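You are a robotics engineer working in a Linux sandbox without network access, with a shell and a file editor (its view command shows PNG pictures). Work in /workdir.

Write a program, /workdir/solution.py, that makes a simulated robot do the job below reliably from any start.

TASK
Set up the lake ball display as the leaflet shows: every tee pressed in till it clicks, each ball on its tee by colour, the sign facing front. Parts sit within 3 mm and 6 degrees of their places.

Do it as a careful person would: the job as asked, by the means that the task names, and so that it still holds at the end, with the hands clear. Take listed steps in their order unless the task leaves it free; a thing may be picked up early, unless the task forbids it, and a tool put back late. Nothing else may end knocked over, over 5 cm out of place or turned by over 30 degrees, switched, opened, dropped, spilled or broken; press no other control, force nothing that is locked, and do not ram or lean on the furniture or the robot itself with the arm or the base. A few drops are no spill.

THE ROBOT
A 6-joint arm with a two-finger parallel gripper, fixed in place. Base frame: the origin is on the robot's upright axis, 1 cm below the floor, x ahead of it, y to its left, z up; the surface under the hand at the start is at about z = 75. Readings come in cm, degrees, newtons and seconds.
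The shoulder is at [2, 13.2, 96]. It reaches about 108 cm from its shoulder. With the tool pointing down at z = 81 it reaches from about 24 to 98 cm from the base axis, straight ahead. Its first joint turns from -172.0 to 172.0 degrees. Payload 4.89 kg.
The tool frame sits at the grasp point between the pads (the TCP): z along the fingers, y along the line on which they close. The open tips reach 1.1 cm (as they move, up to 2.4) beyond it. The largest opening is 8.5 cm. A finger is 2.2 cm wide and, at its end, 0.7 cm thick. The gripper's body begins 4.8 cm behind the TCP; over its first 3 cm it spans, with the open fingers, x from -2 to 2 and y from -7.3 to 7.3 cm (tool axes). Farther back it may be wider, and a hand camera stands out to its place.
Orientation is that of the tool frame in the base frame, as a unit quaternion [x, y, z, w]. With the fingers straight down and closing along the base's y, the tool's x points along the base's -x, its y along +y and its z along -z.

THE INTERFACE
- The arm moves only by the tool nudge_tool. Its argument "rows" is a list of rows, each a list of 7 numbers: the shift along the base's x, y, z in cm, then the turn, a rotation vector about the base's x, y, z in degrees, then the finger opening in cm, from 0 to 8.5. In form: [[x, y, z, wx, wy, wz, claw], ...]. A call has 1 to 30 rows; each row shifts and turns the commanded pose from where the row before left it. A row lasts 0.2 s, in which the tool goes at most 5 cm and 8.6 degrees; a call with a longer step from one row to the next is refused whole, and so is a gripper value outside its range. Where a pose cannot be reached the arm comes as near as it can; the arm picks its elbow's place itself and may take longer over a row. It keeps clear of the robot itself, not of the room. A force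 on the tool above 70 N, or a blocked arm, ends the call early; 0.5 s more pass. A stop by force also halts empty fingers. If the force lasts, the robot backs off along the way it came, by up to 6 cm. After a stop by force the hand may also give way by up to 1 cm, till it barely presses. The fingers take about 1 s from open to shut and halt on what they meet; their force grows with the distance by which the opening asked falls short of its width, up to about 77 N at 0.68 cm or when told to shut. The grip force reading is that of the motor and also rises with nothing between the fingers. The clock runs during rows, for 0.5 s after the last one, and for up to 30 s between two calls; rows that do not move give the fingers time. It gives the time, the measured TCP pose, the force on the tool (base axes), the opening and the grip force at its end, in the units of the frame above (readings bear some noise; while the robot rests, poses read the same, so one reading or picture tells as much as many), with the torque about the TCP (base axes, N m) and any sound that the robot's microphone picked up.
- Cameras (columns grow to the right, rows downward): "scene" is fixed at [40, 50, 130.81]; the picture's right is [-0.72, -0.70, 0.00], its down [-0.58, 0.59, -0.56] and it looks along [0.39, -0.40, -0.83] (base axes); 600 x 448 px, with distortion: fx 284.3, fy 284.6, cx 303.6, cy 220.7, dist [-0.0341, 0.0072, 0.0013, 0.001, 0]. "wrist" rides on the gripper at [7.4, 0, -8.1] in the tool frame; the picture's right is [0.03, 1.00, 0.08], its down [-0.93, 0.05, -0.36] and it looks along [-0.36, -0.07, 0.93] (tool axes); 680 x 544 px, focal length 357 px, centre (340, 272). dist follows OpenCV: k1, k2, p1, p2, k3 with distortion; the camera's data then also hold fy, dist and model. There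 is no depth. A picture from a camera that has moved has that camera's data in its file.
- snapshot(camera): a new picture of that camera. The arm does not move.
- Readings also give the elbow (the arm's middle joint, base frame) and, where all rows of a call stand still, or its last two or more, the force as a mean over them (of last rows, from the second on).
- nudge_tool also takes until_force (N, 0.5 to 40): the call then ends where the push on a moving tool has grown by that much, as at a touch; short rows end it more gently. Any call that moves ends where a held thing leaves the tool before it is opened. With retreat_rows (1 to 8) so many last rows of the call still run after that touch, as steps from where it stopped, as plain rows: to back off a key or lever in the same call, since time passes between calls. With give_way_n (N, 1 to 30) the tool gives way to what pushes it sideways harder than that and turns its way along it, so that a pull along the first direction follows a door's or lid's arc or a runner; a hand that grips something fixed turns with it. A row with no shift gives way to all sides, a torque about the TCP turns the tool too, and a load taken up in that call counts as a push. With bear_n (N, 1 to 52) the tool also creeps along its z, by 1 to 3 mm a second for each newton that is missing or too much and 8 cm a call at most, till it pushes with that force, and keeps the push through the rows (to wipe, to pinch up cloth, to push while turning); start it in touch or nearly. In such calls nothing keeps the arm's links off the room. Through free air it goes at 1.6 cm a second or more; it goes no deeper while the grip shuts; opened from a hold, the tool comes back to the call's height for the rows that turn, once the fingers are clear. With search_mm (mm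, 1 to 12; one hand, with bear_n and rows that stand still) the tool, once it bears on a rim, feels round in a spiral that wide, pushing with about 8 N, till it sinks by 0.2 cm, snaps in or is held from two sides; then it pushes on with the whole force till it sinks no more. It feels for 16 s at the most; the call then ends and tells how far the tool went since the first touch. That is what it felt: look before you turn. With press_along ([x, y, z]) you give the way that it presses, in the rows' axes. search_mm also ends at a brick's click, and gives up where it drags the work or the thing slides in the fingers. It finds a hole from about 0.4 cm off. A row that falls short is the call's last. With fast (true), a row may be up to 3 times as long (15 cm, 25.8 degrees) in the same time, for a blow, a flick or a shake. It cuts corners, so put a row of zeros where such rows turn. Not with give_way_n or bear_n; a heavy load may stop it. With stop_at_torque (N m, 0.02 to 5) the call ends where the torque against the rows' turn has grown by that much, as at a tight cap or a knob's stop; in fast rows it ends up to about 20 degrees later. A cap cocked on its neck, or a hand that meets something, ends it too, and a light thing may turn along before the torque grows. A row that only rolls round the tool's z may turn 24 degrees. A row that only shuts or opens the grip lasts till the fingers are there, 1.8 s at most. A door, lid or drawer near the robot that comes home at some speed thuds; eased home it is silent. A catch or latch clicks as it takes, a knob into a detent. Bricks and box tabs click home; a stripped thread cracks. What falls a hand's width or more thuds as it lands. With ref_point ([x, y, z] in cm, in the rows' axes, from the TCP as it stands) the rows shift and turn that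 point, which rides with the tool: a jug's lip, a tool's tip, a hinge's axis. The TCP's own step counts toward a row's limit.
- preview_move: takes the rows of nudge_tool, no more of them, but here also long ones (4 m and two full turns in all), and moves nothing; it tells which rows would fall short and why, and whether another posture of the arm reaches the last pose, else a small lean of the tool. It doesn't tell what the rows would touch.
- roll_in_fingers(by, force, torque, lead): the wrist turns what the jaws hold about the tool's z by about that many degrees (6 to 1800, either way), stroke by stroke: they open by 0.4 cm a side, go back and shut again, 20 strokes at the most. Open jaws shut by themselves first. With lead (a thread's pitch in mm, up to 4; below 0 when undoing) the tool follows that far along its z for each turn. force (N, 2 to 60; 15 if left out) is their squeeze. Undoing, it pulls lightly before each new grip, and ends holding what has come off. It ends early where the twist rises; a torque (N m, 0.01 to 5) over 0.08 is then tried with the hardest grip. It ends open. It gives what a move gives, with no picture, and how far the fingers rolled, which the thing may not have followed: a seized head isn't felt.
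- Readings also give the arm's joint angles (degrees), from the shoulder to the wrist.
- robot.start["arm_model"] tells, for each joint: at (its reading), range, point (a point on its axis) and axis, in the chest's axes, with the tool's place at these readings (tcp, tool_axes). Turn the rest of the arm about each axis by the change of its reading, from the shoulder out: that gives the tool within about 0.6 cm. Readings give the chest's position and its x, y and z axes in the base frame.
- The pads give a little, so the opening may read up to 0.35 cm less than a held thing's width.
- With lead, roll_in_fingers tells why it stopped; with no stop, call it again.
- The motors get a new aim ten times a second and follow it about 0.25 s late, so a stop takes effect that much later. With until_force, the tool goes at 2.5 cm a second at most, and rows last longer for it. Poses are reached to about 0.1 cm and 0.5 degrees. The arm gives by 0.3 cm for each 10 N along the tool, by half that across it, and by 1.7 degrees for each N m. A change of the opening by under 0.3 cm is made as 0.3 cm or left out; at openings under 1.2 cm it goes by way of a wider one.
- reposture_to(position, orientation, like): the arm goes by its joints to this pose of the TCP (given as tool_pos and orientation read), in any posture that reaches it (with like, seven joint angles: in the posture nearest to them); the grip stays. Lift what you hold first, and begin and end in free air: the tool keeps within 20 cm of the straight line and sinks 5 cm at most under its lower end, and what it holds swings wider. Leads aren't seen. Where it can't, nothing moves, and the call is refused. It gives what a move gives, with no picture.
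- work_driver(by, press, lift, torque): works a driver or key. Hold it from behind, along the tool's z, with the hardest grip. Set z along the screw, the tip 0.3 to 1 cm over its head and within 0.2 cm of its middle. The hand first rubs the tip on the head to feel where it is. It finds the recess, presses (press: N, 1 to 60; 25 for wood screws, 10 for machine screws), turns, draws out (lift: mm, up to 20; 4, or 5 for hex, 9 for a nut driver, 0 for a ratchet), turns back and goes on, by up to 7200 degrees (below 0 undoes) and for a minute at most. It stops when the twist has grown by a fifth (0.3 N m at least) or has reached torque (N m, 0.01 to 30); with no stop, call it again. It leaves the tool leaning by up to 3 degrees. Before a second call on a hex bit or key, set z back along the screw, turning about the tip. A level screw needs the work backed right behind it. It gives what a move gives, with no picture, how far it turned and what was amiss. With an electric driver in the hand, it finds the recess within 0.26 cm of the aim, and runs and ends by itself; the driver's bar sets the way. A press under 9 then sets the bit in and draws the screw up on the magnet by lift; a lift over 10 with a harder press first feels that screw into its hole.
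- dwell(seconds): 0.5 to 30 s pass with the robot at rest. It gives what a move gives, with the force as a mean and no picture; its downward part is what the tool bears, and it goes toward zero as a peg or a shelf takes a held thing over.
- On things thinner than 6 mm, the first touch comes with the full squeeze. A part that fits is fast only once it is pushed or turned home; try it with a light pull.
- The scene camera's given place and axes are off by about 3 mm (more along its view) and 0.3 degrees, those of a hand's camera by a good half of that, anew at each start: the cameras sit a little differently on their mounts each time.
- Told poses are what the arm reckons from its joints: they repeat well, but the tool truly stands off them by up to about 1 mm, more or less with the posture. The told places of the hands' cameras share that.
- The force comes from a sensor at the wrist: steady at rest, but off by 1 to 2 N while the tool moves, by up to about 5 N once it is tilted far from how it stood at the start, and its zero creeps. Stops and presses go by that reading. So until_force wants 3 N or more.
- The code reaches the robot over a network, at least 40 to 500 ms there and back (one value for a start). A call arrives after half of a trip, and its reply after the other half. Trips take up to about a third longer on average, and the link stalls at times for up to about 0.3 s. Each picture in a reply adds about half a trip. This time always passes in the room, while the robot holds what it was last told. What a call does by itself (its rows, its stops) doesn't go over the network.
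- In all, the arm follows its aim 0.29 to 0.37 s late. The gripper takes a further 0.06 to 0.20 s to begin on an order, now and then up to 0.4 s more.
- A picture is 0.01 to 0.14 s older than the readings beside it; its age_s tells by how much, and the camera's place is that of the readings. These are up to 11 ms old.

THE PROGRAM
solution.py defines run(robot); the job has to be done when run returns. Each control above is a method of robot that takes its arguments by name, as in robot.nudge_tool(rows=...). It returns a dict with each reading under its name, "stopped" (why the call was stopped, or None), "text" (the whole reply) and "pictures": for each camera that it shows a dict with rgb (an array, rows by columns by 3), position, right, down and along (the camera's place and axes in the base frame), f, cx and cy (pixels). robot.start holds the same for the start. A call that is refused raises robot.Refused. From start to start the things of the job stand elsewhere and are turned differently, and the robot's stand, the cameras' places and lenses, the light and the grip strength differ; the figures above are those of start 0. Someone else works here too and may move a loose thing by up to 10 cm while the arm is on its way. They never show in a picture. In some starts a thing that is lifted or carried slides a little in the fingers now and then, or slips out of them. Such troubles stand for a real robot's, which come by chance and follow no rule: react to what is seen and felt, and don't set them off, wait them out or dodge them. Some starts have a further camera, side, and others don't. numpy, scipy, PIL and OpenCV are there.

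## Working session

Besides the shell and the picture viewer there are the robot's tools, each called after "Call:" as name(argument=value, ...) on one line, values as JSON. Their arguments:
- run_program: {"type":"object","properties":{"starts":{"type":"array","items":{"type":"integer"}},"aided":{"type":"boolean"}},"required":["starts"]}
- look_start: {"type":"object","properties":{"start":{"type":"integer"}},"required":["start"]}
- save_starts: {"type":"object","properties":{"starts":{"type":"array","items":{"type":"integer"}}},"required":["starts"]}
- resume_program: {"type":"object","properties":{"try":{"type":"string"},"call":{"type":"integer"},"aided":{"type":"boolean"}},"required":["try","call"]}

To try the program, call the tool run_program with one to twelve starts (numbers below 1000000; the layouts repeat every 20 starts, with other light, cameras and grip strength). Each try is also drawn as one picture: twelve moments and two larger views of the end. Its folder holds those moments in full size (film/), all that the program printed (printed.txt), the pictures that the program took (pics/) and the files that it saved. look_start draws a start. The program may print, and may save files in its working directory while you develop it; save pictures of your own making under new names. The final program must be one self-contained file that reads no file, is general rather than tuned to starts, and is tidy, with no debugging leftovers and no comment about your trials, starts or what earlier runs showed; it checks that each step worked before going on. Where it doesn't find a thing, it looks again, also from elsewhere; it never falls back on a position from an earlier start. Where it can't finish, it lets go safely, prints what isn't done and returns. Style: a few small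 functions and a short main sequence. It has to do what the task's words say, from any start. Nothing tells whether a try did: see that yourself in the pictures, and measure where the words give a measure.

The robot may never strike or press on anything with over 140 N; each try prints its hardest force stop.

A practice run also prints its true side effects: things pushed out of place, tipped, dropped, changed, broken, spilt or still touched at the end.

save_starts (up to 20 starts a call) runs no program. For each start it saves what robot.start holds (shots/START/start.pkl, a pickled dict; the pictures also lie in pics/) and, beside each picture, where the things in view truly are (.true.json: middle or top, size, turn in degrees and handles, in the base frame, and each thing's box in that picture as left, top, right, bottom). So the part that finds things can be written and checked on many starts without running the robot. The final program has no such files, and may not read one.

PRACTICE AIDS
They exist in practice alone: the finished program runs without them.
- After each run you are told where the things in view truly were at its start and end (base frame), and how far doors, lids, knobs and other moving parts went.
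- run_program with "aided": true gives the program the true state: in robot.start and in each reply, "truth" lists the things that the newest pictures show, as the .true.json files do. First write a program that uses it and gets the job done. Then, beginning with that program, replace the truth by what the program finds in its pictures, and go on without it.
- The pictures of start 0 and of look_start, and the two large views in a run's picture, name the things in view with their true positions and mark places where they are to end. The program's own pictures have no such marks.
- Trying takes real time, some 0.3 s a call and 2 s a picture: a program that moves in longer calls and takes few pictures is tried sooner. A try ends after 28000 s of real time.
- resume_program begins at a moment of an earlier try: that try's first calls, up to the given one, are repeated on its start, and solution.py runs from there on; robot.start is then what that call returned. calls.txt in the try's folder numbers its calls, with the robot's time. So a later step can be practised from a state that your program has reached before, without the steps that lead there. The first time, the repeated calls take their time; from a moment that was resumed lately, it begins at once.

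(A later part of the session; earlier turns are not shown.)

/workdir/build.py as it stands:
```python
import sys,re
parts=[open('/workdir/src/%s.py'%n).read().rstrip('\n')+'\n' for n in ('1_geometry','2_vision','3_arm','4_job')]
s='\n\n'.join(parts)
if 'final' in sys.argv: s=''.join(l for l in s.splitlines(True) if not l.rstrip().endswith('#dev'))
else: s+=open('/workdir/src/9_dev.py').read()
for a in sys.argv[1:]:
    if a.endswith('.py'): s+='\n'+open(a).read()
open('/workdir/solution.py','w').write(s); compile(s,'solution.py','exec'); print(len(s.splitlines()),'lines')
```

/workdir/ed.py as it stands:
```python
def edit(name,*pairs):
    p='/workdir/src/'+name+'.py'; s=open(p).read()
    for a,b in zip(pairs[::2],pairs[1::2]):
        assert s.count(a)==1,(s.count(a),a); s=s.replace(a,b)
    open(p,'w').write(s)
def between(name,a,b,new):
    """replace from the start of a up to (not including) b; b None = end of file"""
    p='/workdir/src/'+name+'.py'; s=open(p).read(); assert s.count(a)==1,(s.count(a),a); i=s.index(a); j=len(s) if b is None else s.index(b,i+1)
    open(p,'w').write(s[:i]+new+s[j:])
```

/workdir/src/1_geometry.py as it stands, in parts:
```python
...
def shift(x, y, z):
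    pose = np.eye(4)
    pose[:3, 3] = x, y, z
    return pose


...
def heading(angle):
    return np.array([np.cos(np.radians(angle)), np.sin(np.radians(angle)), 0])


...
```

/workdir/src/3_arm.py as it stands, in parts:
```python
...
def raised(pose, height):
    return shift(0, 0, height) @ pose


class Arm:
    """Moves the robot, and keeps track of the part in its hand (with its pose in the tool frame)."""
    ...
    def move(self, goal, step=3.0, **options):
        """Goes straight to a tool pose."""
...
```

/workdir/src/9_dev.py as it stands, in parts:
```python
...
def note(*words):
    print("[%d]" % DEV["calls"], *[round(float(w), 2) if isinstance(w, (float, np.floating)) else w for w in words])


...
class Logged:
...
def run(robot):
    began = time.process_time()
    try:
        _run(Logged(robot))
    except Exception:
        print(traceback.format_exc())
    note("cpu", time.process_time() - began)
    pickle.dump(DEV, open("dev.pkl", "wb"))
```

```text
truly, at the start (base frame, cm): display base middle [63.5, 8.7, 76.3], turned -144.0 degrees; long step middle [72.9, -18.9, 75.5], turned -88.0 degrees; tall step middle [62.9, -22.6, 76.6], turned 101.0 degrees; sample ball middle [67.9, 42.5, 77.3], turned -75.0 degrees; sample ball middle [76.0, 37.9, 77.3], turned -50.0 degrees; sample ball middle [71.4, 29.8, 77.3], turned -25.0 degrees; sample ball middle [69.7, 36.2, 77.3], turned 0.0 degrees; sample ball middle [77.8, 31.5, 77.3], turned 25.0 degrees; sample ball middle [74.3, 44.3, 77.3], turned 50.0 degrees; sign post middle [73.4, -35.7, 75.2], turned -110.0 degrees; sign post middle [67.1, -42.1, 75.2], turned -116.0 degrees; price sign middle [52.2, -21.6, 75.9], turned -106.0 degrees; castle tee middle [54.4, 35.4, 76.8], turned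 164.0 degrees; castle tee middle [48.6, 38.0, 75.0], turned 178.0 degrees; castle tee middle [54.3, 27.2, 76.8], turned -91.0 degrees; castle tee middle [58.7, 35.3, 76.8], turned -97.0 degrees
truly, at the end (base frame, cm): display base middle [63.6, 8.7, 76.3], turned -144.0 degrees; long step middle [62.6, 10.2, 77.9], turned -144.0 degrees; tall step middle [65.9, 5.6, 78.9], turned -145.0 degrees; sample ball middle [52.9, 10.2, 81.4], turned -84.0 degrees; sample ball middle [59.5, 15.4, 78.9], turned -58.0 degrees; sample ball middle [65.7, 19.3, 81.3], turned -64.0 degrees; sample ball middle [65.8, 12.5, 83.4], turned -39.0 degrees; sample ball middle [59.4, 7.9, 83.4], turned 16.0 degrees; sample ball middle [65.9, 5.6, 85.6], turned 25.0 degrees; sign post middle [75.2, 6.7, 82.7], turned 36.0 degrees; sign post middle [61.7, -2.9, 82.7], turned -144.0 degrees; price sign middle [49.6, -21.2, 75.4], turned -144.0 degrees; castle tee middle [65.9, 5.6, 81.5], turned 140.0 degrees; castle tee middle [52.9, 10.2, 77.3], turned 123.0 degrees; castle tee middle [65.7, 19.3, 77.2], turned -114.0 degrees; castle tee middle [65.8, 12.5, 79.4], turned -103.0 degrees
topped in row 5: the held thing left the tool; the commanded pose is now the measured one
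[263] SETBACK sign 0 it slipped out of the fingers
[276] stock si WYWWYOte 
[280] examined sign 0  []
[280] SETBACK sign 0 it is not to be seen
[280] grip ball 0.6 [-0.    0.    1.15] [ 0. -0. -1.] [  74.31   44.32   78.45    0.     90.   -126.5 ]
[283] relook 0.83 [ 0.09 -0.08 -0.01] 0.0
[285] gap 4.18 4.17 [-0.2, -0.7, 0.6]
[288] in hand 0.78 [-0.14 -0.01  0.05] [ 0.  0. -0.]
[288] base 1.0 [ 0.03 -0.   -0.01] -0.06
[290] touch [-0.   -0.01 -0.05] [-0.1, -0.5, 1.2]
[293] check ('ball', 0) 0.95 [ 0.06 -0.01  0.04]
[293] grip ball 0.66 [ 0.   -0.    1.15] [-0.  0. -1.] [  69.65   36.2    78.43    0.     90.   -130.92]
[296] relook 0.87 [ 0.02 -0.    0.  ] 0.0
[298] gap 4.18 4.17 [-0.3, -0.9, 1.1]
[301] in hand 0.87 [-0.06  0.    0.08] [-0.  0.  0.]
[301] base 1.0 [ 0.01 -0.03 -0.  ] 0.04
[303] touch [ 0.03  0.07 -0.06] [-0.3, -0.4, 0.8]
[306] check ('ball', 1) 0.95 [0.03 0.05 0.03]
[306] grip ball 0.72 [ 0.   -0.    1.15] [-0.  0. -1.] [  77.79   31.58   78.42    0.     90.   -136.09]
[309] relook 1.0 [-0.02 -0.02  0.  ] 0.0
[311] gap 4.18 4.17 [-0.5, -1.1, 0.7]
[314] in hand 0.85 [-0.04 -0.01  0.08] [0. 0. 0.]
[314] base 1.0 [-0.01  0.02  0.02] -0.08
[316] touch [-0.02  0.01 -0.11] [0.3, -0.5, 0.8]
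[319] check ('ball', 2) 0.93 [ 0.01 -0.03  0.02]
[319] grip ball 0.47 [ 0.   -0.    1.15] [-0.  0. -1.] [  71.41   29.84   78.39    0.     90.   -136.22]
[322] relook 1.0 [-0.02  0.    0.  ] 0.0
[324] gap 4.18 4.17 [-0.2, -0.8, 1.0]
[327] in hand 0.75 [-0.   -0.    0.04] [-0.  0. -0.]
[327] base 1.0 [ 0.03 -0.05 -0.  ] 0.09
[329] touch [ 0.02 -0.02 -0.12] [-0.3, -0.9, 0.8]
[332] check ('ball', 3) 0.72 [0.01 0.06 0.  ]
[332] grip ball 0.67 [-0.    0.    1.15] [ 0. -0. -1.] [  76.03   37.94   78.46    0.     90.   -116.24]
[335] relook 1.0 [ 0.02 -0.04 -0.  ] 0.0
[337] gap 4.18 4.17 [-0.1, -0.8, 0.7]
[340] in hand 0.77 [-0.06 -0.01  0.05] [-0.  0.  0.]
[340] base 0.76 [-0.01  0.06  0.01] -0.02
[342] touch [-0.06  0.02 -0.28] [-0.1, -1.1, -0.2]
[345] check ('ball', 4) 0.27 [ 0.61  0.05 -0.02]
[345] grip ball 0.44 [-0.    0.    1.15] [ 0. -0. -1.] [  67.94   42.61   78.44    0.     90.   -125.74]
[348] relook 1.0 [ 0.04 -0.04 -0.  ] 0.0
[350] gap 4.18 4.17 [0.1, -0.8, 1.0]
[353] in hand 0.78 [-0.09 -0.01  0.12] [ 0. -0. -0.]
[353] base 1.0 [-0.04  0.01  0.  ] -0.09
[355] touch [-0.05 -0.04  0.02] [0.5, -0.6, 0.0]
[358] check ('ball', 5) 0.6 [-0.06 -0.01  0.03]
[364] cpu 65.89

start 13: the program ran to its end; ended at 532 s after 249 calls; force stops 0; side effects: stall sign is still touched; picture: runs/011_start13/film.png
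truly, at the start (base frame, cm): display base middle [61.3, 19.8, 75.1], turned 176.0 degrees; long step middle [76.3, -30.0, 74.2], turned 156.0 degrees; tall step middle [67.0, -4.0, 75.3], turned 109.0 degrees; sample ball middle [61.4, 56.2, 76.0], turned -94.0 degrees; sample ball middle [67.6, 49.5, 76.0], turned -68.0 degrees; sample ball middle [60.8, 43.3, 76.0], turned -42.0 degrees; sample ball middle [61.1, 49.8, 76.0], turned -18.0 degrees; sample ball middle [67.3, 43.0, 76.0], turned 8.0 degrees; sample ball middle [67.9, 55.9, 76.0], turned 32.0 degrees; sign post middle [66.8, -11.2, 74.0], turned -72.0 degrees; sign post middle [74.8, -16.6, 74.0], turned -97.0 degrees; price sign middle [53.6, -9.7, 74.6], turned -70.0 degrees; castle tee middle [44.8, 52.4, 73.8], turned 149.0 degrees; castle tee middle [40.7, 42.5, 75.5], turned -172.0 degrees; castle tee middle [41.0, 38.5, 75.5], turned 96.0 degrees; castle tee middle [44.5, 46.8, 75.5], turned 2.0 degrees
truly, at the end (base frame, cm): display base middle [61.1, 19.9, 75.1], turned 177.0 degrees; long step middle [61.2, 21.6, 76.5], turned 176.0 degrees; tall step middle [60.8, 16.1, 77.6], turned 176.0 degrees; sample ball middle [61.4, 56.2, 76.0], turned -94.0 degrees; sample ball middle [67.6, 49.5, 76.0], turned -68.0 degrees; sample ball middle [60.8, 43.3, 76.0], turned -42.0 degrees; sample ball middle [61.1, 49.8, 76.0], turned -18.0 degrees; sample ball middle [67.3, 43.0, 76.0], turned 8.0 degrees; sample ball middle [67.9, 55.9, 76.0], turned 32.0 degrees; sign post middle [68.6, 11.2, 81.2], turned 176.0 degrees; sign post middle [52.4, 12.2, 81.2], turned 177.0 degrees; price sign middle [53.6, -9.7, 79.6], turned -70.0 degrees; castle tee middle [53.9, 27.4, 76.0], turned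 101.0 degrees; castle tee middle [61.5, 27.0, 75.9], turned 168.0 degrees; castle tee middle [65.0, 21.3, 78.0], turned 62.0 degrees; castle tee middle [60.8, 16.1, 80.1], turned -31.0 degrees
truly, parts that move: cash box lid turns from 0 (shut) to 105 (open) degrees: -0 at the start, -0 to -0 on the way, -0 at the end
0.7, -0.5]
[146] in hand 0.87 [-0.    0.07  0.07] [-0.03 -0.04 -0.  ]
[146] base 1.0 [-0.    0.03  0.02] -0.0
[148] touch [0.   0.03 0.03] [-0.3, 0.0, 0.3]
[150] pressed True [ 0.02  0.05 -0.09] [-3.4, -0.9, 6.4]
[153] check ('tee', 3) 1.0 [0.05 0.02 0.  ]
[153] grip tee 1.54 [ 0.  -0.   2.2] [-0.  0. -1.] [ 40.62  42.47  77.78  -0.67  89.79 -68.44]
[156] relook 1.0 [ 0.   -0.01 -0.  ] 0.0
[158] gap 1.2 1.24 [-0.9, 0.1, 0.0]
[161] in hand 0.88 [-0.03  0.06  0.09] [-0.05 -0.06  0.  ]
[161] base 1.0 [ 0.04 -0.   -0.01] -0.01
[163] touch [-0.05  0.01  0.04] [-0.2, -0.4, 0.2]
[165] pressed True [-0.01  0.04 -0.1 ] [-2.9, -0.3, 4.7]
[168] check ('tee', 4) 1.0 [-0.01  0.01 -0.01]
[168] grip tee 11.81 [2.05 0.   2.6 ] [-0.71  0.   -0.71] [46.9  51.1  75.98 25.34 54.73 50.57]
[171] relook 0.78 [-0.  0. -0.] 0.0
[173] gap 1.25 1.24 [-2.5, -0.1, 0.9]
[176] in hand 0.62 [0.01 0.02 0.01] [ 0.05 -0.01 -0.05]
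[176] base 0.87 [ 0.06  0.13 -0.  ] -0.03
[178] touch [ 0.02 -0.09  1.28] [-0.3, -1.8, 0.3]
[180] searched [-0.29 -0.1   0.07] [-2.3, 3.3, 0.3]
[183] check ('tee', 5) 0.96 [-0.3  -0.35  0.03]
[187] examined post 1 [ 66.81 -11.23  73.78] [0.0]
[187] SETBACK post 0 there is no room to grip it
[200] stock si po po WYWYWO
[204] examined post 1 [ 66.73 -11.14  73.94] [0.0]
[204] grip post 3.67 [0.   1.95 3.95] [-0.   -0.71 -0.71] [ 62.97 -12.37  75.89 -27.11  52.6  -49.87]
[207] relook 1.0 [ 0.06 -0.   -0.  ] -0.05
[209] gap 1.52 1.52 [-1.8, -0.5, 0.8]
[212] in hand 0.78 [ 0.02 -0.    0.03] [ 0.06 -0.02  0.09]
[212] base 1.0 [-0.38  0.01  0.02] 0.14
[214] touch [-0.01 -0.01 -0.04] [-2.6, 0.2, 1.4]
[216] pressed False [ 0.03 -0.02 -0.01] [-2.2, 0.4, 1.5]
[219] check ('post', 0) 0.86 [ 0.01 -0.08  0.01]
[223] examined post 1 [ 74.78 -16.58  73.96] [0.0]
[223] grip post 2.99 [0.   2.17 0.67] [-0.   -0.87 -0.5 ] [ 74.12 -16.49  76.13 -28.35  79.76 -18.23]
[226] relook 0.92 [ 0.03 -0.01  0.  ] -0.07
[228] gap 1.52 1.52 [-0.9, -0.3, 0.1]
[231] in hand 0.81 [ 0.06  0.03 -0.01] [-0.03  0.2   0.24]
[231] base 1.0 [ 0.02  0.01 -0.  ] 0.07
[233] touch [ 0.03 -0.02  0.01] [-3.4, -0.2, 1.5]
[235] pressed False [ 0.02 -0.02  0.23] [-3.3, -0.2, 1.2]
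[238] check ('post', 1) 0.91 [-0.01  0.07  0.09]
[242] examined sign 1 [53.57 -9.61 74.56] [-0.0]
[242] grip sign 4.8 [-1.25 -1.27  0.  ] [ 0.26  0.97 -0.  ] [ 53.14  -8.44  75.83  -9.92 101.31  48.27]
[245] relook 1.0 [ 0.02 -0.03 -0.02] -0.01
[247] gap 5.33 5.32 [0.1, -0.8, 0.1]
[248] SETBACK sign 0 there is no free path
[249] cpu 41.31
```

```bash
cd /workdir && python - <<'E'
from ed import *
edit('9_dev','''else w for w in words])''','''else w for w in words], file=open("log.txt", "a"))''','print(traceback.format_exc())','note("CRASH", traceback.format_exc())')
E
for s in 1 6 10; do echo "== $s"; grep -B1 -E "stops so far" runs/011_start$s/moves.txt | cut -c1-420 | head -8; done; echo; for s in 3 5 2; do grep -m1 "missed" runs/011_start$s/printed.txt;  n=$(grep -m1 "missed" runs/011_start$s/printed.txt | sed 's/\].*//;s/\[//'); grep -E "^$n " runs/011_start$s/moves.txt | cut -c1-600; done
```

```text
== 1
103 t 228.0 n 19 [ 0.   -0.08 -2.26] claw 0.47 {'until_force': 4} -> [43.54, 10.61, 81.29] F [-1.1, 0.0, 1.3] M [0.06, -0.08, 0.02] gap 1.24 18.2 stopped in row 19: the force on the tool changed by as much as was asked; the commanded pose now lies on the row's line, as far along as the tool got
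104 t 229.5 n 8 [0. 0. 0.] claw 0.47 {'bear_n': 52, 'press_along': [0, 0, -1]} -> [43.51, 10.64, 80.8] F [-1.5, -0.2, 1.1] M [0.06, 0.01, -0.01] gap 1.24 18.7 heard: snap stops so far: 1, the hardest at 72 N stopped in row 4: the force on the tool passed its limit at 72 N (the readings are from after the stop); the commanded pose is now the measured one
105 t 230.6 n 1 [0. 0. 0.] claw 0.47  -> [43.51, 10.64, 80.81] F [-2.4, -0.3, 1.1] M [0.07, 0.04, -0.03] gap 1.24 18.2 stops so far: 1, the hardest at 72 N
106 t 232.2 n 2 [0. 0. 0.] claw 2.77  -> [43.51, 10.64, 80.8] F [0.1, 0.0, -0.2] M [0.03, 0.01, -0.01] gap 2.76 0.0 stops so far: 1, the hardest at 72 N
107 t 234.1 n 5 [0.01 0.03 6.  ] claw 2.77  -> [43.51, 10.65, 86.78] F [-0.1, 0.1, -0.2] M [0.03, -0.01, -0.02] gap 2.76 0.1 stops so far: 1, the hardest at 72 N
109 t 238.5 n 14 [-7.15 30.7  -3.15] claw 2.77  -> [36.39, 41.41, 83.62] F [-0.3, 0.5, -0.1] M [-0.04, -0.04, 0.01] gap 2.76 0.1 stops so far: 1, the hardest at 72 N
110 t 239.8 n 2 [0. 0. 0.] claw 2.77  -> [36.4, 41.39, 83.64] F [0.0, 0.7, 0.0] M [-0.09, 0.01, 0.02] gap 2.76 0.1 stops so far: 1, the hardest at 72 N
112 t 243.7 n 13 [-0.05 -0.02 -5.01] claw 2.77 {'until_force': 6} -> [36.34, 41.3, 78.57] F [-0.2, 0.4, -0.6] M [-0.05, -0.01, 0.01] gap 2.76 0.1 stops so far: 1, the hardest at 72 N
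== 6
79 t 174.0 n 20 [-0.02 -0.04 -2.34] claw 0.5 {'until_force': 4} -> [51.84, 26.47, 81.85] F [-0.4, -0.3, 1.5] M [0.06, -0.06, 0.03] gap 1.29 31.4 stopped in row 19: the force on the tool changed by as much as was asked; the commanded pose now lies on the row's line, as far along as the tool got
80 t 176.0 n 8 [0. 0. 0.] claw 0.5 {'bear_n': 52, 'press_along': [0, 0, -1]} -> [51.9, 26.53, 81.41] F [-2.3, -2.4, 4.6] M [0.04, 0.06, 0.01] gap 1.29 31.6 heard: snap stops so far: 1, the hardest at 70 N stopped in row 6: the force on the tool passed its limit at 70 N (the readings are from after the stop); the commanded pose is now the measured one
81 t 177.1 n 1 [0.   0.   0.11] claw 0.5  -> [51.9, 26.53, 81.42] F [0.0, -0.3, 1.5] M [0.04, 0.02, 0.02] gap 1.29 32.0 stops so far: 1, the hardest at 70 N
82 t 178.8 n 2 [0. 0. 0.] claw 2.8  -> [51.94, 26.56, 81.45] F [-0.5, 0.6, 1.3] M [-0.06, -0.05, -0.02] gap 2.77 0.1 stops so far: 1, the hardest at 70 N
83 t 180.8 n 5 [-0.02 -0.01  6.  ] claw 2.8  -> [51.9, 26.55, 87.46] F [-0.2, -0.4, 0.4] M [0.07, 0.0, -0.02] gap 2.77 0.1 stops so far: 1, the hardest at 70 N
85 t 184.2 n 8 [-6.15 23.41 -3.27] claw 2.8  -> [45.7, 49.96, 84.16] F [0.1, 0.2, 0.7] M [-0.04, 0.03, 0.02] gap 2.77 0.1 stops so far: 1, the hardest at 70 N
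86 t 185.6 n 2 [0. 0. 0.] claw 2.8  -> [45.72, 49.93, 84.19] F [0.0, 0.3, 0.7] M [-0.05, 0.02, 0.01] gap 2.77 0.0 stops so far: 1, the hardest at 70 N
88 t 189.8 n 13 [ 0.    0.04 -5.  ] claw 2.8 {'until_force': 6} -> [45.78, 49.97, 79.25] F [0.0, 0.4, 1.4] M [-0.06, 0.03, 0.0] gap 2.77 0.0 stops so far: 1, the hardest at 70 N
== 10
81 t 173.0 n 19 [ 0.02 -0.05 -2.25] claw 0.43 {'until_force': 4} -> [52.25, 19.06, 82.25] F [-0.1, 0.2, 0.1] M [-0.02, -0.02, 0.01] gap 1.2 21.2 stopped in row 18: the force on the tool changed by as much as was asked; the commanded pose now lies on the row's line, as far along as the tool got
82 t 174.5 n 8 [0. 0. 0.] claw 0.43 {'bear_n': 52, 'press_along': [0, 0, -1]} -> [52.39, 18.99, 81.92] F [-1.2, -2.3, 2.2] M [0.1, 0.14, 0.0] gap 1.2 21.2 heard: snap stops so far: 1, the hardest at 108 N stopped in row 5: the force on the tool passed its limit at 108 N (the readings are from after the stop); the commanded pose is now the measured one
83 t 175.4 n 1 [0.   0.   0.01] claw 0.43  -> [52.39, 18.99, 81.92] F [-1.8, -2.3, 2.1] M [0.07, 0.07, 0.0] gap 1.2 20.9 stops so far: 1, the hardest at 108 N
84 t 176.9 n 2 [0. 0. 0.] claw 2.73  -> [52.38, 19.03, 81.83] F [-0.3, 0.8, -0.1] M [-0.12, -0.05, 0.01] gap 2.72 0.1 stops so far: 1, the hardest at 108 N
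85 t 178.7 n 5 [0. 0. 6.] claw 2.73  -> [52.38, 18.99, 87.86] F [-0.3, 0.0, -0.5] M [0.01, -0.05, -0.01] gap 2.72 0.0 stops so far: 1, the hardest at 108 N
87 t 181.8 n 10 [-25.86  22.73  -3.26] claw 2.73  -> [26.52, 41.75, 84.58] F [0.3, -0.2, 0.1] M [0.03, 0.03, 0.0] gap 2.72 0.2 stops so far: 1, the hardest at 108 N
88 t 182.9 n 2 [0. 0. 0.] claw 2.73  -> [26.55, 41.77, 84.62] F [0.1, -0.4, 0.2] M [0.06, 0.0, 0.01] gap 2.72 0.1 stops so far: 1, the hardest at 108 N
90 t 186.4 n 13 [-0.03 -0.04 -5.02] claw 2.73 {'until_force': 6} -> [26.51, 41.72, 79.53] F [0.0, 0.2, -0.2] M [-0.03, -0.01, 0.02] gap 2.72 0.2 stops so far: 1, the hardest at 108 N

[51] travel missed [ 0.99 -0.21 -0.09  0.06 -0.01 -0.04]
51 t 117.1 n 13 [-45.75   5.33   0.74] claw 6.52  -> [20.75, 27.86, 87.8] F [-0.9, -0.3, -0.7] M [0.08, -0.11, -0.01] gap 6.52 0.2 out of reach, approached as far as the arm can: row 13 (row 13: the arm would meet the robot's body; short by 1.1 cm and 2.0 degrees)
[86] travel missed [ 3.7   7.48 22.55  0.01 -0.31 -0.35]
86 t 171.8 n 18 [-33.47 -17.86 -32.98] claw 8.5  -> [24.28, 37.72, 109.56] F [0.4, 0.3, -1.1] M [-0.03, 0.05, 0.03] gap 8.53 0.1 out of reach, approached as far as the arm can: row 12 (row 12: the arm would meet the robot's body; short by 0.6 cm and 0.0 degrees)
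[218] travel missed [ -5.89  36.79  -0.94   0.39   3.07 -10.1 ]
218 t 485.0 n 12 [  5.82 -36.89   5.03] claw 3.46  -> [49.87, 57.17, 88.15] F [-0.4, -0.6, -0.7] M [0.1, -0.04, 0.02] gap 4.24 32.5 out of reach, approached as far as the arm can: row 2 (row 2: joint 4 at its end (1 is at the shoulder); short by 1.0 cm and 1.0 degrees)
```

```bash
cd /workdir && for s in 1 2 4 6 7 8 9 10 111 13; do echo "== $s"; grep -E "SETBACK|left the|thud|leant|searched" runs/011_start$s/printed.txt | cut -c1-110 | sed 's/; the commanded.*//' ; done
```

```text
== 1
[35] SETBACK tall step 0 there is no free path
[48] SETBACK tall step 0 there is no free path
[61] SETBACK tall step 0 there is no free path
[191] SETBACK post 1 the place is out of reach
== 2
[166] searched [-0.51 -0.06 -0.03] [-1.0, -0.8, 0.0]
[270] SETBACK ball 4 there is no free path
== 4
[32] searched [-0.07  0.06 -0.38] [0.5, -0.9, 1.7]
[220] searched [-0.06 -0.01 -0.05] [2.1, -0.4, 1.9]
== 6
== 7
[185] searched [-0.01  0.13  0.01] [-0.9, -5.7, 1.8]
[207] searched [-0.    0.09  2.16] [-0.6, -1.1, 1.2]
[211] !! the wrist leant on something, up to 46 N stops so far: 1 stopped in row 5: the arm was blocked; the c
== 8
[180] searched [0.16 0.03 2.01] [0.4, 0.8, 0.2]
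[201] searched [-0.13 -0.29  2.36] [0.5, 1.0, 4.0]
[204] !! heard: thud
== 9
[148] SETBACK post 0 there is no room to grip it
[178] searched [ 0.08  0.28 -0.14] [-0.3, 2.3, 0.2]
[218] searched [ 0.33 -0.33  2.36] [2.9, 2.2, 2.4]
== 10
[47] searched [-0.02 -0.21 -0.19] [-0.5, 0.2, 0.7]
[116] SETBACK tee 4 there is no room to grip it
[184] SETBACK post 1 the place is out of reach
[205] SETBACK post 1 it is no longer where it was
[282] SETBACK ball 0 there is no free path
== 111
[47] searched [ 0.05  0.04 -0.51] [0.0, 0.2, 0.9]
[101] SETBACK tee 3 there is no room to grip it
[133] SETBACK tee 4 there is no room to grip it
[150] SETBACK tee 4 there is no room to grip it
[167] SETBACK tee 4 there is no room to grip it
[263] !! stopped in row 5: the held thing left the tool
[263] SETBACK sign 0 it slipped out of the fingers
[280] SETBACK sign 0 it is not to be seen
== 13
[27] !! stopped in row 6: the held thing left the tool
[27] SETBACK long step 0 it slipped out of the fingers
[60] SETBACK tall step 0 it is no longer where it was
[180] searched [-0.29 -0.1   0.07] [-2.3, 3.3, 0.3]
[187] SETBACK post 0 there is no room to grip it
[248] SETBACK sign 0 there is no free path
```

```bash
cd /workdir && python - <<'E'
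import re,glob
for s in (1,2,3,4,5,6,7,8,9,10,111,13):
    L=open(f'runs/011_start{s}/moves.txt').read().splitlines(); out=[]
    for a,b in zip(L,L[1:]):
        if "'bear_n': 52" in b:
            z=lambda l:float(re.search(r'-> \[(.*?)\]',l)[1].split(',')[2])
            m=re.search(r'limit at (\d+)',b)
            out.append('dz%.2f F%s g%s %s%s'%(z(b)-z(a),re.search(r'F \[(.*?)\]',b)[1].split(',')[2].split('.')[0],re.search(r'gap \S+ (\d+)',b)[1],'S' if 'snap' in b else '-', ' !'+m[1] if m else ''))
    print(s,' | '.join(out))
for s in (4,10,111): print(s,[l[:60] for l in open(f'runs/011_start{s}/printed.txt') if re.match(r'\[(2\d|3\d|4\d)\] (in hand|touch|base \[)',l)])
E
python dev.py 011_start111 45 278 280 340 345 353
```

```text
1 dz-2.81 F 45 g17 - | dz-0.49 F 1 g18 S !72 | dz-0.46 F 53 g18 S | dz-0.44 F 2 g19 S !88 | dz-0.53 F -0 g19 S !70 | dz-0.43 F 50 g18 S
2 dz-0.13 F 51 g32 S | dz-0.13 F 51 g33 S | dz-0.14 F 50 g31 S | dz-0.14 F 52 g33 S | dz-0.15 F 50 g31 S | dz-0.12 F 51 g33 S
3 
4 dz-0.19 F 53 g92 S | dz-0.17 F 53 g93 S | dz-0.19 F 51 g93 S | dz-0.26 F 49 g92 S | dz-0.24 F 49 g92 S | dz-0.24 F 50 g63 S
5 dz-0.25 F 53 g82 S
6 dz-0.53 F 51 g34 S | dz-0.44 F 4 g31 S !70 | dz-0.46 F 52 g33 S | dz-0.51 F 5 g31 - !70 | dz-0.55 F 52 g33 S | dz-0.38 F 4 g33 S !95
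7 dz-0.14 F 52 g58 S | dz-0.12 F 50 g71 S | dz-0.15 F 50 g70 S | dz-0.15 F 51 g70 S | dz-0.14 F 52 g83 S | dz-0.13 F 51 g59 S
8 dz-0.12 F 52 g63 S | dz-0.14 F 51 g62 S | dz-0.14 F 49 g61 S | dz-0.12 F 51 g50 S | dz-0.14 F 50 g51 S | dz-0.15 F 51 g74 S
9 dz-0.09 F 51 g48 S | dz-0.12 F 53 g49 S | dz-0.15 F 52 g51 S | dz-0.11 F 50 g50 S | dz-0.13 F 52 g51 S | dz-0.12 F 52 g50 S
10 dz-1.12 F 44 g20 S | dz-0.33 F 2 g21 S !108 | dz-0.34 F 0 g17 - !196 | dz-0.44 F 51 g16 S | dz-0.20 F 51 g19 S
111 dz-0.46 F 53 g24 S | dz-0.51 F 52 g20 S | dz-0.27 F 53 g20 S | dz-0.51 F 51 g20 S
13 dz-0.12 F 50 g36 S | dz-0.14 F 52 g35 S | dz-0.12 F 51 g36 S | dz-0.13 F 51 g37 S | dz-0.14 F 51 g37 S | dz-1.22 F 7 g45 -
4 ['[20] base [54.65 24.64 75.39] 21.36 size 23.97 table 74.33 o', '[28] in hand 0.83 [-0.01 -0.01 -0.01] [-0.09 -0.28 -0.19]\n', '[30] touch [ 0.03 -0.03  1.24] [0.4, -0.2, -1.3]\n', '[45] in hand 0.82 [-0.07 -0.04  0.06] [-0.15 -0.47  0.01]\n', '[47] touch [ 0.04  0.   -0.07] [0.2, -0.1, 0.0]\n']
10 ['[20] base [52.57 14.92 76.18] -108.7 size 24.69 table 75.09 ', '[28] in hand 0.84 [-0.03 -0.   -0.02] [ 0.12 -0.39 -0.06]\n', '[30] touch [-0.03 -0.01 -0.07] [-0.7, 1.2, 3.9]\n', '[43] in hand 0.7 [ 0.08 -0.01 -0.03] [-0.16 -0.72 -0.12]\n', '[45] touch [ 0.01 -0.01  1.28] [-1.5, 0.4, -1.1]\n']
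111 ['[20] base [63.59  8.78 75.59] -144.3 size 25.38 table 74.47 ', '[28] in hand 0.81 [-0.03  0.   -0.1 ] [ 0.37 -0.35 -0.21]\n', '[30] touch [-0.   -0.01 -0.02] [0.4, -0.1, 0.5]\n', '[43] in hand 0.81 [ 0.01  0.03 -0.03] [-0.14 -0.76 -0.2 ]\n', '[45] touch [-0.02  0.01  1.31] [0.7, 0.1, -0.4]\n']
```

View /workdir/v/a.png

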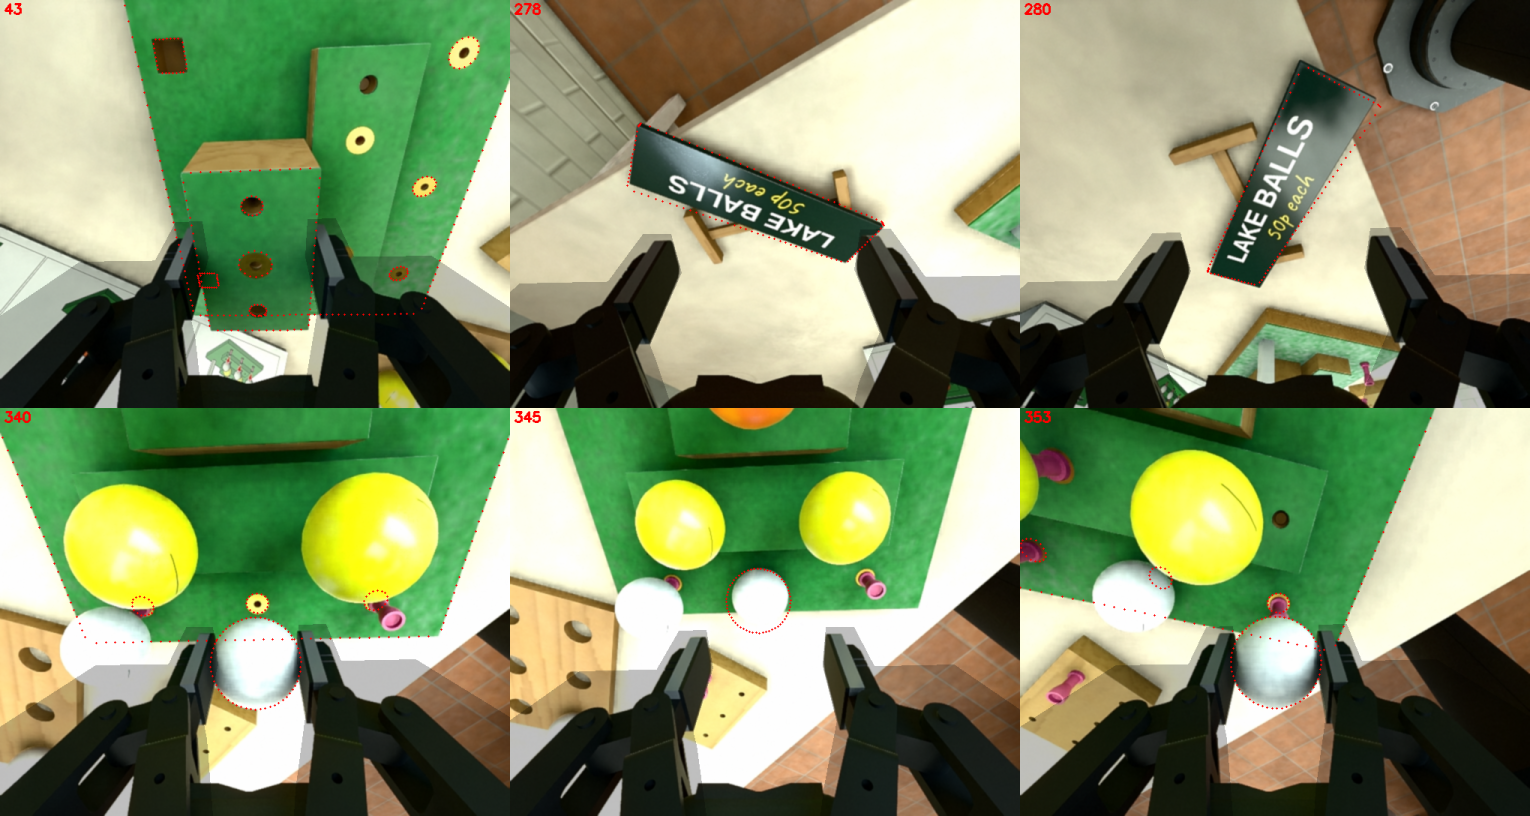

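```bash
cd /workdir && cat > x1.py <<'E'
def run(robot):
    arm = Arm(Logged(robot)); sign = arm.gap > 5; arm.claw = arm.gap - .8
    top = arm.tool; bx, by = heading(-89), heading(1)
    for name, d in ((("y", by),) if sign else (("x", bx), ("y", by))):
        out = []
        for o in (0, .07, -.07, .14, -.14, .21, -.21, .28, -.28, .36, -.36)[:11 if sign else 9]:
            p = shift(*d * o) @ top
            arm.move(raised(p, -1.1), step=.5); at = arm.tool
            arm.move(raised(p, -2.4), step=.08, until_force=4)
            e = (arm.tool - top)[:3, 3]
            out.append((o, (at - top)[:3, 3] @ d, e @ bx, e @ by, e[2] + 1.5, *arm.reading["wrist_force"]))
            arm.move(raised(arm.tool, -1.1 - e[2]), step=.5)
        note(name, "\n", np.array(sorted(out)))
E
python build.py x1.py; grep -E "^(182|183|203) " runs/011_start2/moves.txt | cut -c1-120; sed -n '/^51 /,/^58 /p' runs/011_start3/moves.txt | cut -c1-60,120-330; sed -n '/^86 /,/^88 /p' runs/011_start5/moves.txt | cut -c1-90,140-330; grep -B3 -m1 missed runs/011_start5/printed.txt; for s in 1 2 4 6 7 8 9 10 111 13; do grep "in hand" runs/011_start$s/printed.txt | tr -d '[]' | awk -v s=$s '{if($4>0.45 && ($5^2+$7^2>0.05 || $9^2>1)) print s,$0}'; done
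```

```text
1290 lines
182 t 396.7 n 6 [0. 0. 5.] claw 0.8  -> [61.54, -12.29, 82.7] F [-1.5, -0.4, -0.7] M [0.08, -0.17, 0.07] gap 1.6 36.6
183 t 403.6 n 29 [-2.63 24.39  4.86] claw 0.8  -> [58.95, 12.04, 87.57] F [-1.3, -0.1, -0.2] M [0.06, -0.1, 0.1] gap 1.6
203 t 450.7 n 13 [ 3.3  12.68 -4.  ] claw 4.79  -> [59.49, 23.54, 95.52] F [-1.6, 0.9, -0.4] M [0.07, 0.1, -0.02] gap 5.
51 t 117.1 n 13 [-45.75   5.33   0.74] claw 6.52  -> [20.75,ap 6.52 0.2 out of reach, approached as far as the arm can: row 13 (row 13: the arm would meet the robot's body; short by 1.1 cm and 2.0 degrees)
52 t 118.5 n 2 [-0.99  0.21  0.09] claw 6.52  -> [20.83, 27.2 0.0 out of reach, approached as far as the arm can: row 2 (row 2: the arm would meet the robot's body; short by 1.0 cm and 1.0 degrees)
53 t 119.8 n 2 [-1.07  0.22  0.09] claw 6.52  -> [20.83, 27..52 0.0 out of reach, approached as far as the arm can: row 2 (row 2: the arm would meet the robot's body; short by 1.1 cm and 2.0 degrees)
54 t 121.2 n 2 [0. 0. 0.] claw 6.52  -> [20.83, 27.85, 87.81
55 t 123.0 n 16 [ 5.6  12.25 32.19] claw 8.5  -> [20.83, 27..52 0.1 out of reach, approached as far as the arm can: row 1 (row 1: the arm would meet the robot's body; short by 3.6 cm and 0.0 degrees)
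56 t 124.2 n 16 [ 5.6  12.25 32.2 ] claw 8.5  -> [20.83, 27.2 0.1 out of reach, approached as far as the arm can: row 1 (row 1: the arm would meet the robot's body; short by 3.6 cm and 0.0 degrees)
57 t 125.3 n 16 [ 5.6  12.25 32.2 ] claw 8.5  -> [20.83, 27..52 0.0 out of reach, approached as far as the arm can: row 1 (row 1: the arm would meet the robot's body; short by 3.6 cm and 0.0 degrees)
58 t 126.6 n 2 [0. 0. 0.] claw 8.5  -> [20.83, 27.85, 87.8] 
86 t 171.8 n 18 [-33.47 -17.86 -32.98] claw 8.5  -> [24.28, 37.72, 109.56] F [0.4, 0.3, -1ch, approached as far as the arm can: row 12 (row 12: the arm would meet the robot's body; short by 0.6 cm and 0.0 degrees)
87 t 172.8 n 9 [ -3.7   -7.48 -22.55] claw 8.5  -> [24.3, 37.73, 109.56] F [0.4, 0.3, -1.2, approached as far as the arm can: row 1 (row 1: the arm would meet the robot's body; short by 2.8 cm and 1.0 degrees)
88 t 173.9 n 9 [ -3.72  -7.49 -22.55] claw 8.5  -> [24.3, 37.73, 109.56] F [0.3, 0.3, -1.1, approached as far as the arm can: row 1 (row 1: the arm would meet the robot's body; short by 2.8 cm and 1.0 degrees)
[72] relook 0.38 [0.3  0.35 0.  ] 0.0
[72] SETBACK tee 1 it is no longer where it was
[85] stock si po po po WYYWWOte te te te te te te te te te te te te te te te te te te te te te te te te te te te te te te te te te 
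[86] travel missed [ 3.7   7.48 22.55  0.01 -0.31 -0.35]
2 162 in hand 0.83  0.17 -0.11  0.07 0.31 1.06 0.69
8 197 in hand 0.54 -0.28 -0.1   0.06  0.4  -0.63 -0.1 
8 253 in hand 0.75 -0.06  0.   -0.27 -0. -0. -0.
9 174 in hand 0.73  0.12 -0.03  0.03 0.03 1.38 0.26
9 245 in hand 0.6 -0.33 -0.02 -0.17  0. -0.  0.
10 269 in hand 0.86 -0.25 -0.01  0.08 -0.    0.36  0.05
13 50 in hand 0.84 -0.    0.03  0.28 -0.47 -0.39 -0.11
```

Call:
resume_program(try="011_start2", call=203)

```text
start 2: the program crashed; ended at 451 s after 0 calls; force stops 0; side effects: stall sign is still touched; picture: runs/012_start2/film.png
truly, at the start (base frame, cm): display base middle [51.9, 20.5, 76.9], turned -89.0 degrees; long step middle [32.3, 13.7, 76.1], turned -84.0 degrees; tall step middle [52.9, 0.3, 77.2], turned 177.0 degrees; sample ball middle [43.6, 56.3, 77.9], turned -80.0 degrees; sample ball middle [51.3, 51.0, 77.9], turned -55.0 degrees; sample ball middle [46.0, 43.3, 77.9], turned -30.0 degrees; sample ball middle [44.8, 49.8, 77.9], turned -5.0 degrees; sample ball middle [52.5, 44.5, 77.9], turned 20.0 degrees; sample ball middle [50.1, 57.5, 77.9], turned 45.0 degrees; sign post middle [62.7, -12.0, 75.8], turned -72.0 degrees; sign post middle [56.7, -6.8, 75.8], turned -63.0 degrees; price sign middle [39.8, -9.7, 76.5], turned 66.0 degrees; castle tee middle [31.3, 51.7, 77.4], turned -121.0 degrees; castle tee middle [31.2, 47.5, 77.4], turned -86.0 degrees; castle tee middle [31.2, 43.3, 77.4], turned -62.0 degrees; castle tee middle [35.7, 51.6, 77.4], turned -54.0 degrees
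truly, at the end (base frame, cm): display base middle [52.0, 20.5, 76.9], turned -89.0 degrees; long step middle [50.2, 20.5, 78.5], turned -89.0 degrees; tall step middle [56.0, 20.6, 79.6], turned -89.0 degrees; sample ball middle [43.6, 56.3, 77.9], turned -80.0 degrees; sample ball middle [51.3, 51.0, 77.9], turned -55.0 degrees; sample ball middle [46.0, 43.3, 77.9], turned -30.0 degrees; sample ball middle [44.8, 49.8, 77.9], turned -5.0 degrees; sample ball middle [52.5, 44.5, 77.9], turned 20.0 degrees; sample ball middle [50.1, 57.5, 77.9], turned 45.0 degrees; sign post middle [60.8, 12.2, 83.4], turned 92.0 degrees; sign post middle [60.4, 29.2, 83.4], turned 91.0 degrees; price sign middle [60.6, 20.4, 95.5], turned -89.0 degrees; castle tee middle [50.1, 24.5, 80.0], turned -121.0 degrees; castle tee middle [44.5, 20.3, 77.8], turned -54.0 degrees; castle tee middle [44.3, 28.3, 77.8], turned -60.0 degrees; leaflet middle [80.2, 20.2, 88.3], turned -89.0 degrees
Traceback (most recent call last):
  File "solution.py", line 1279, in run
    arm = Arm(Logged(robot)); sign = arm.gap > 5; arm.claw = arm.gap - .8
  File "solution.py", line 838, in __init__
    self.mount = inv(self.tool) @ camera_pose(robot.start["pictures"]["wrist"])
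                                              ~~~~~~~~~~~~~~~~~~~~~~~^^^^^^^^^
KeyError: 'wrist'
```

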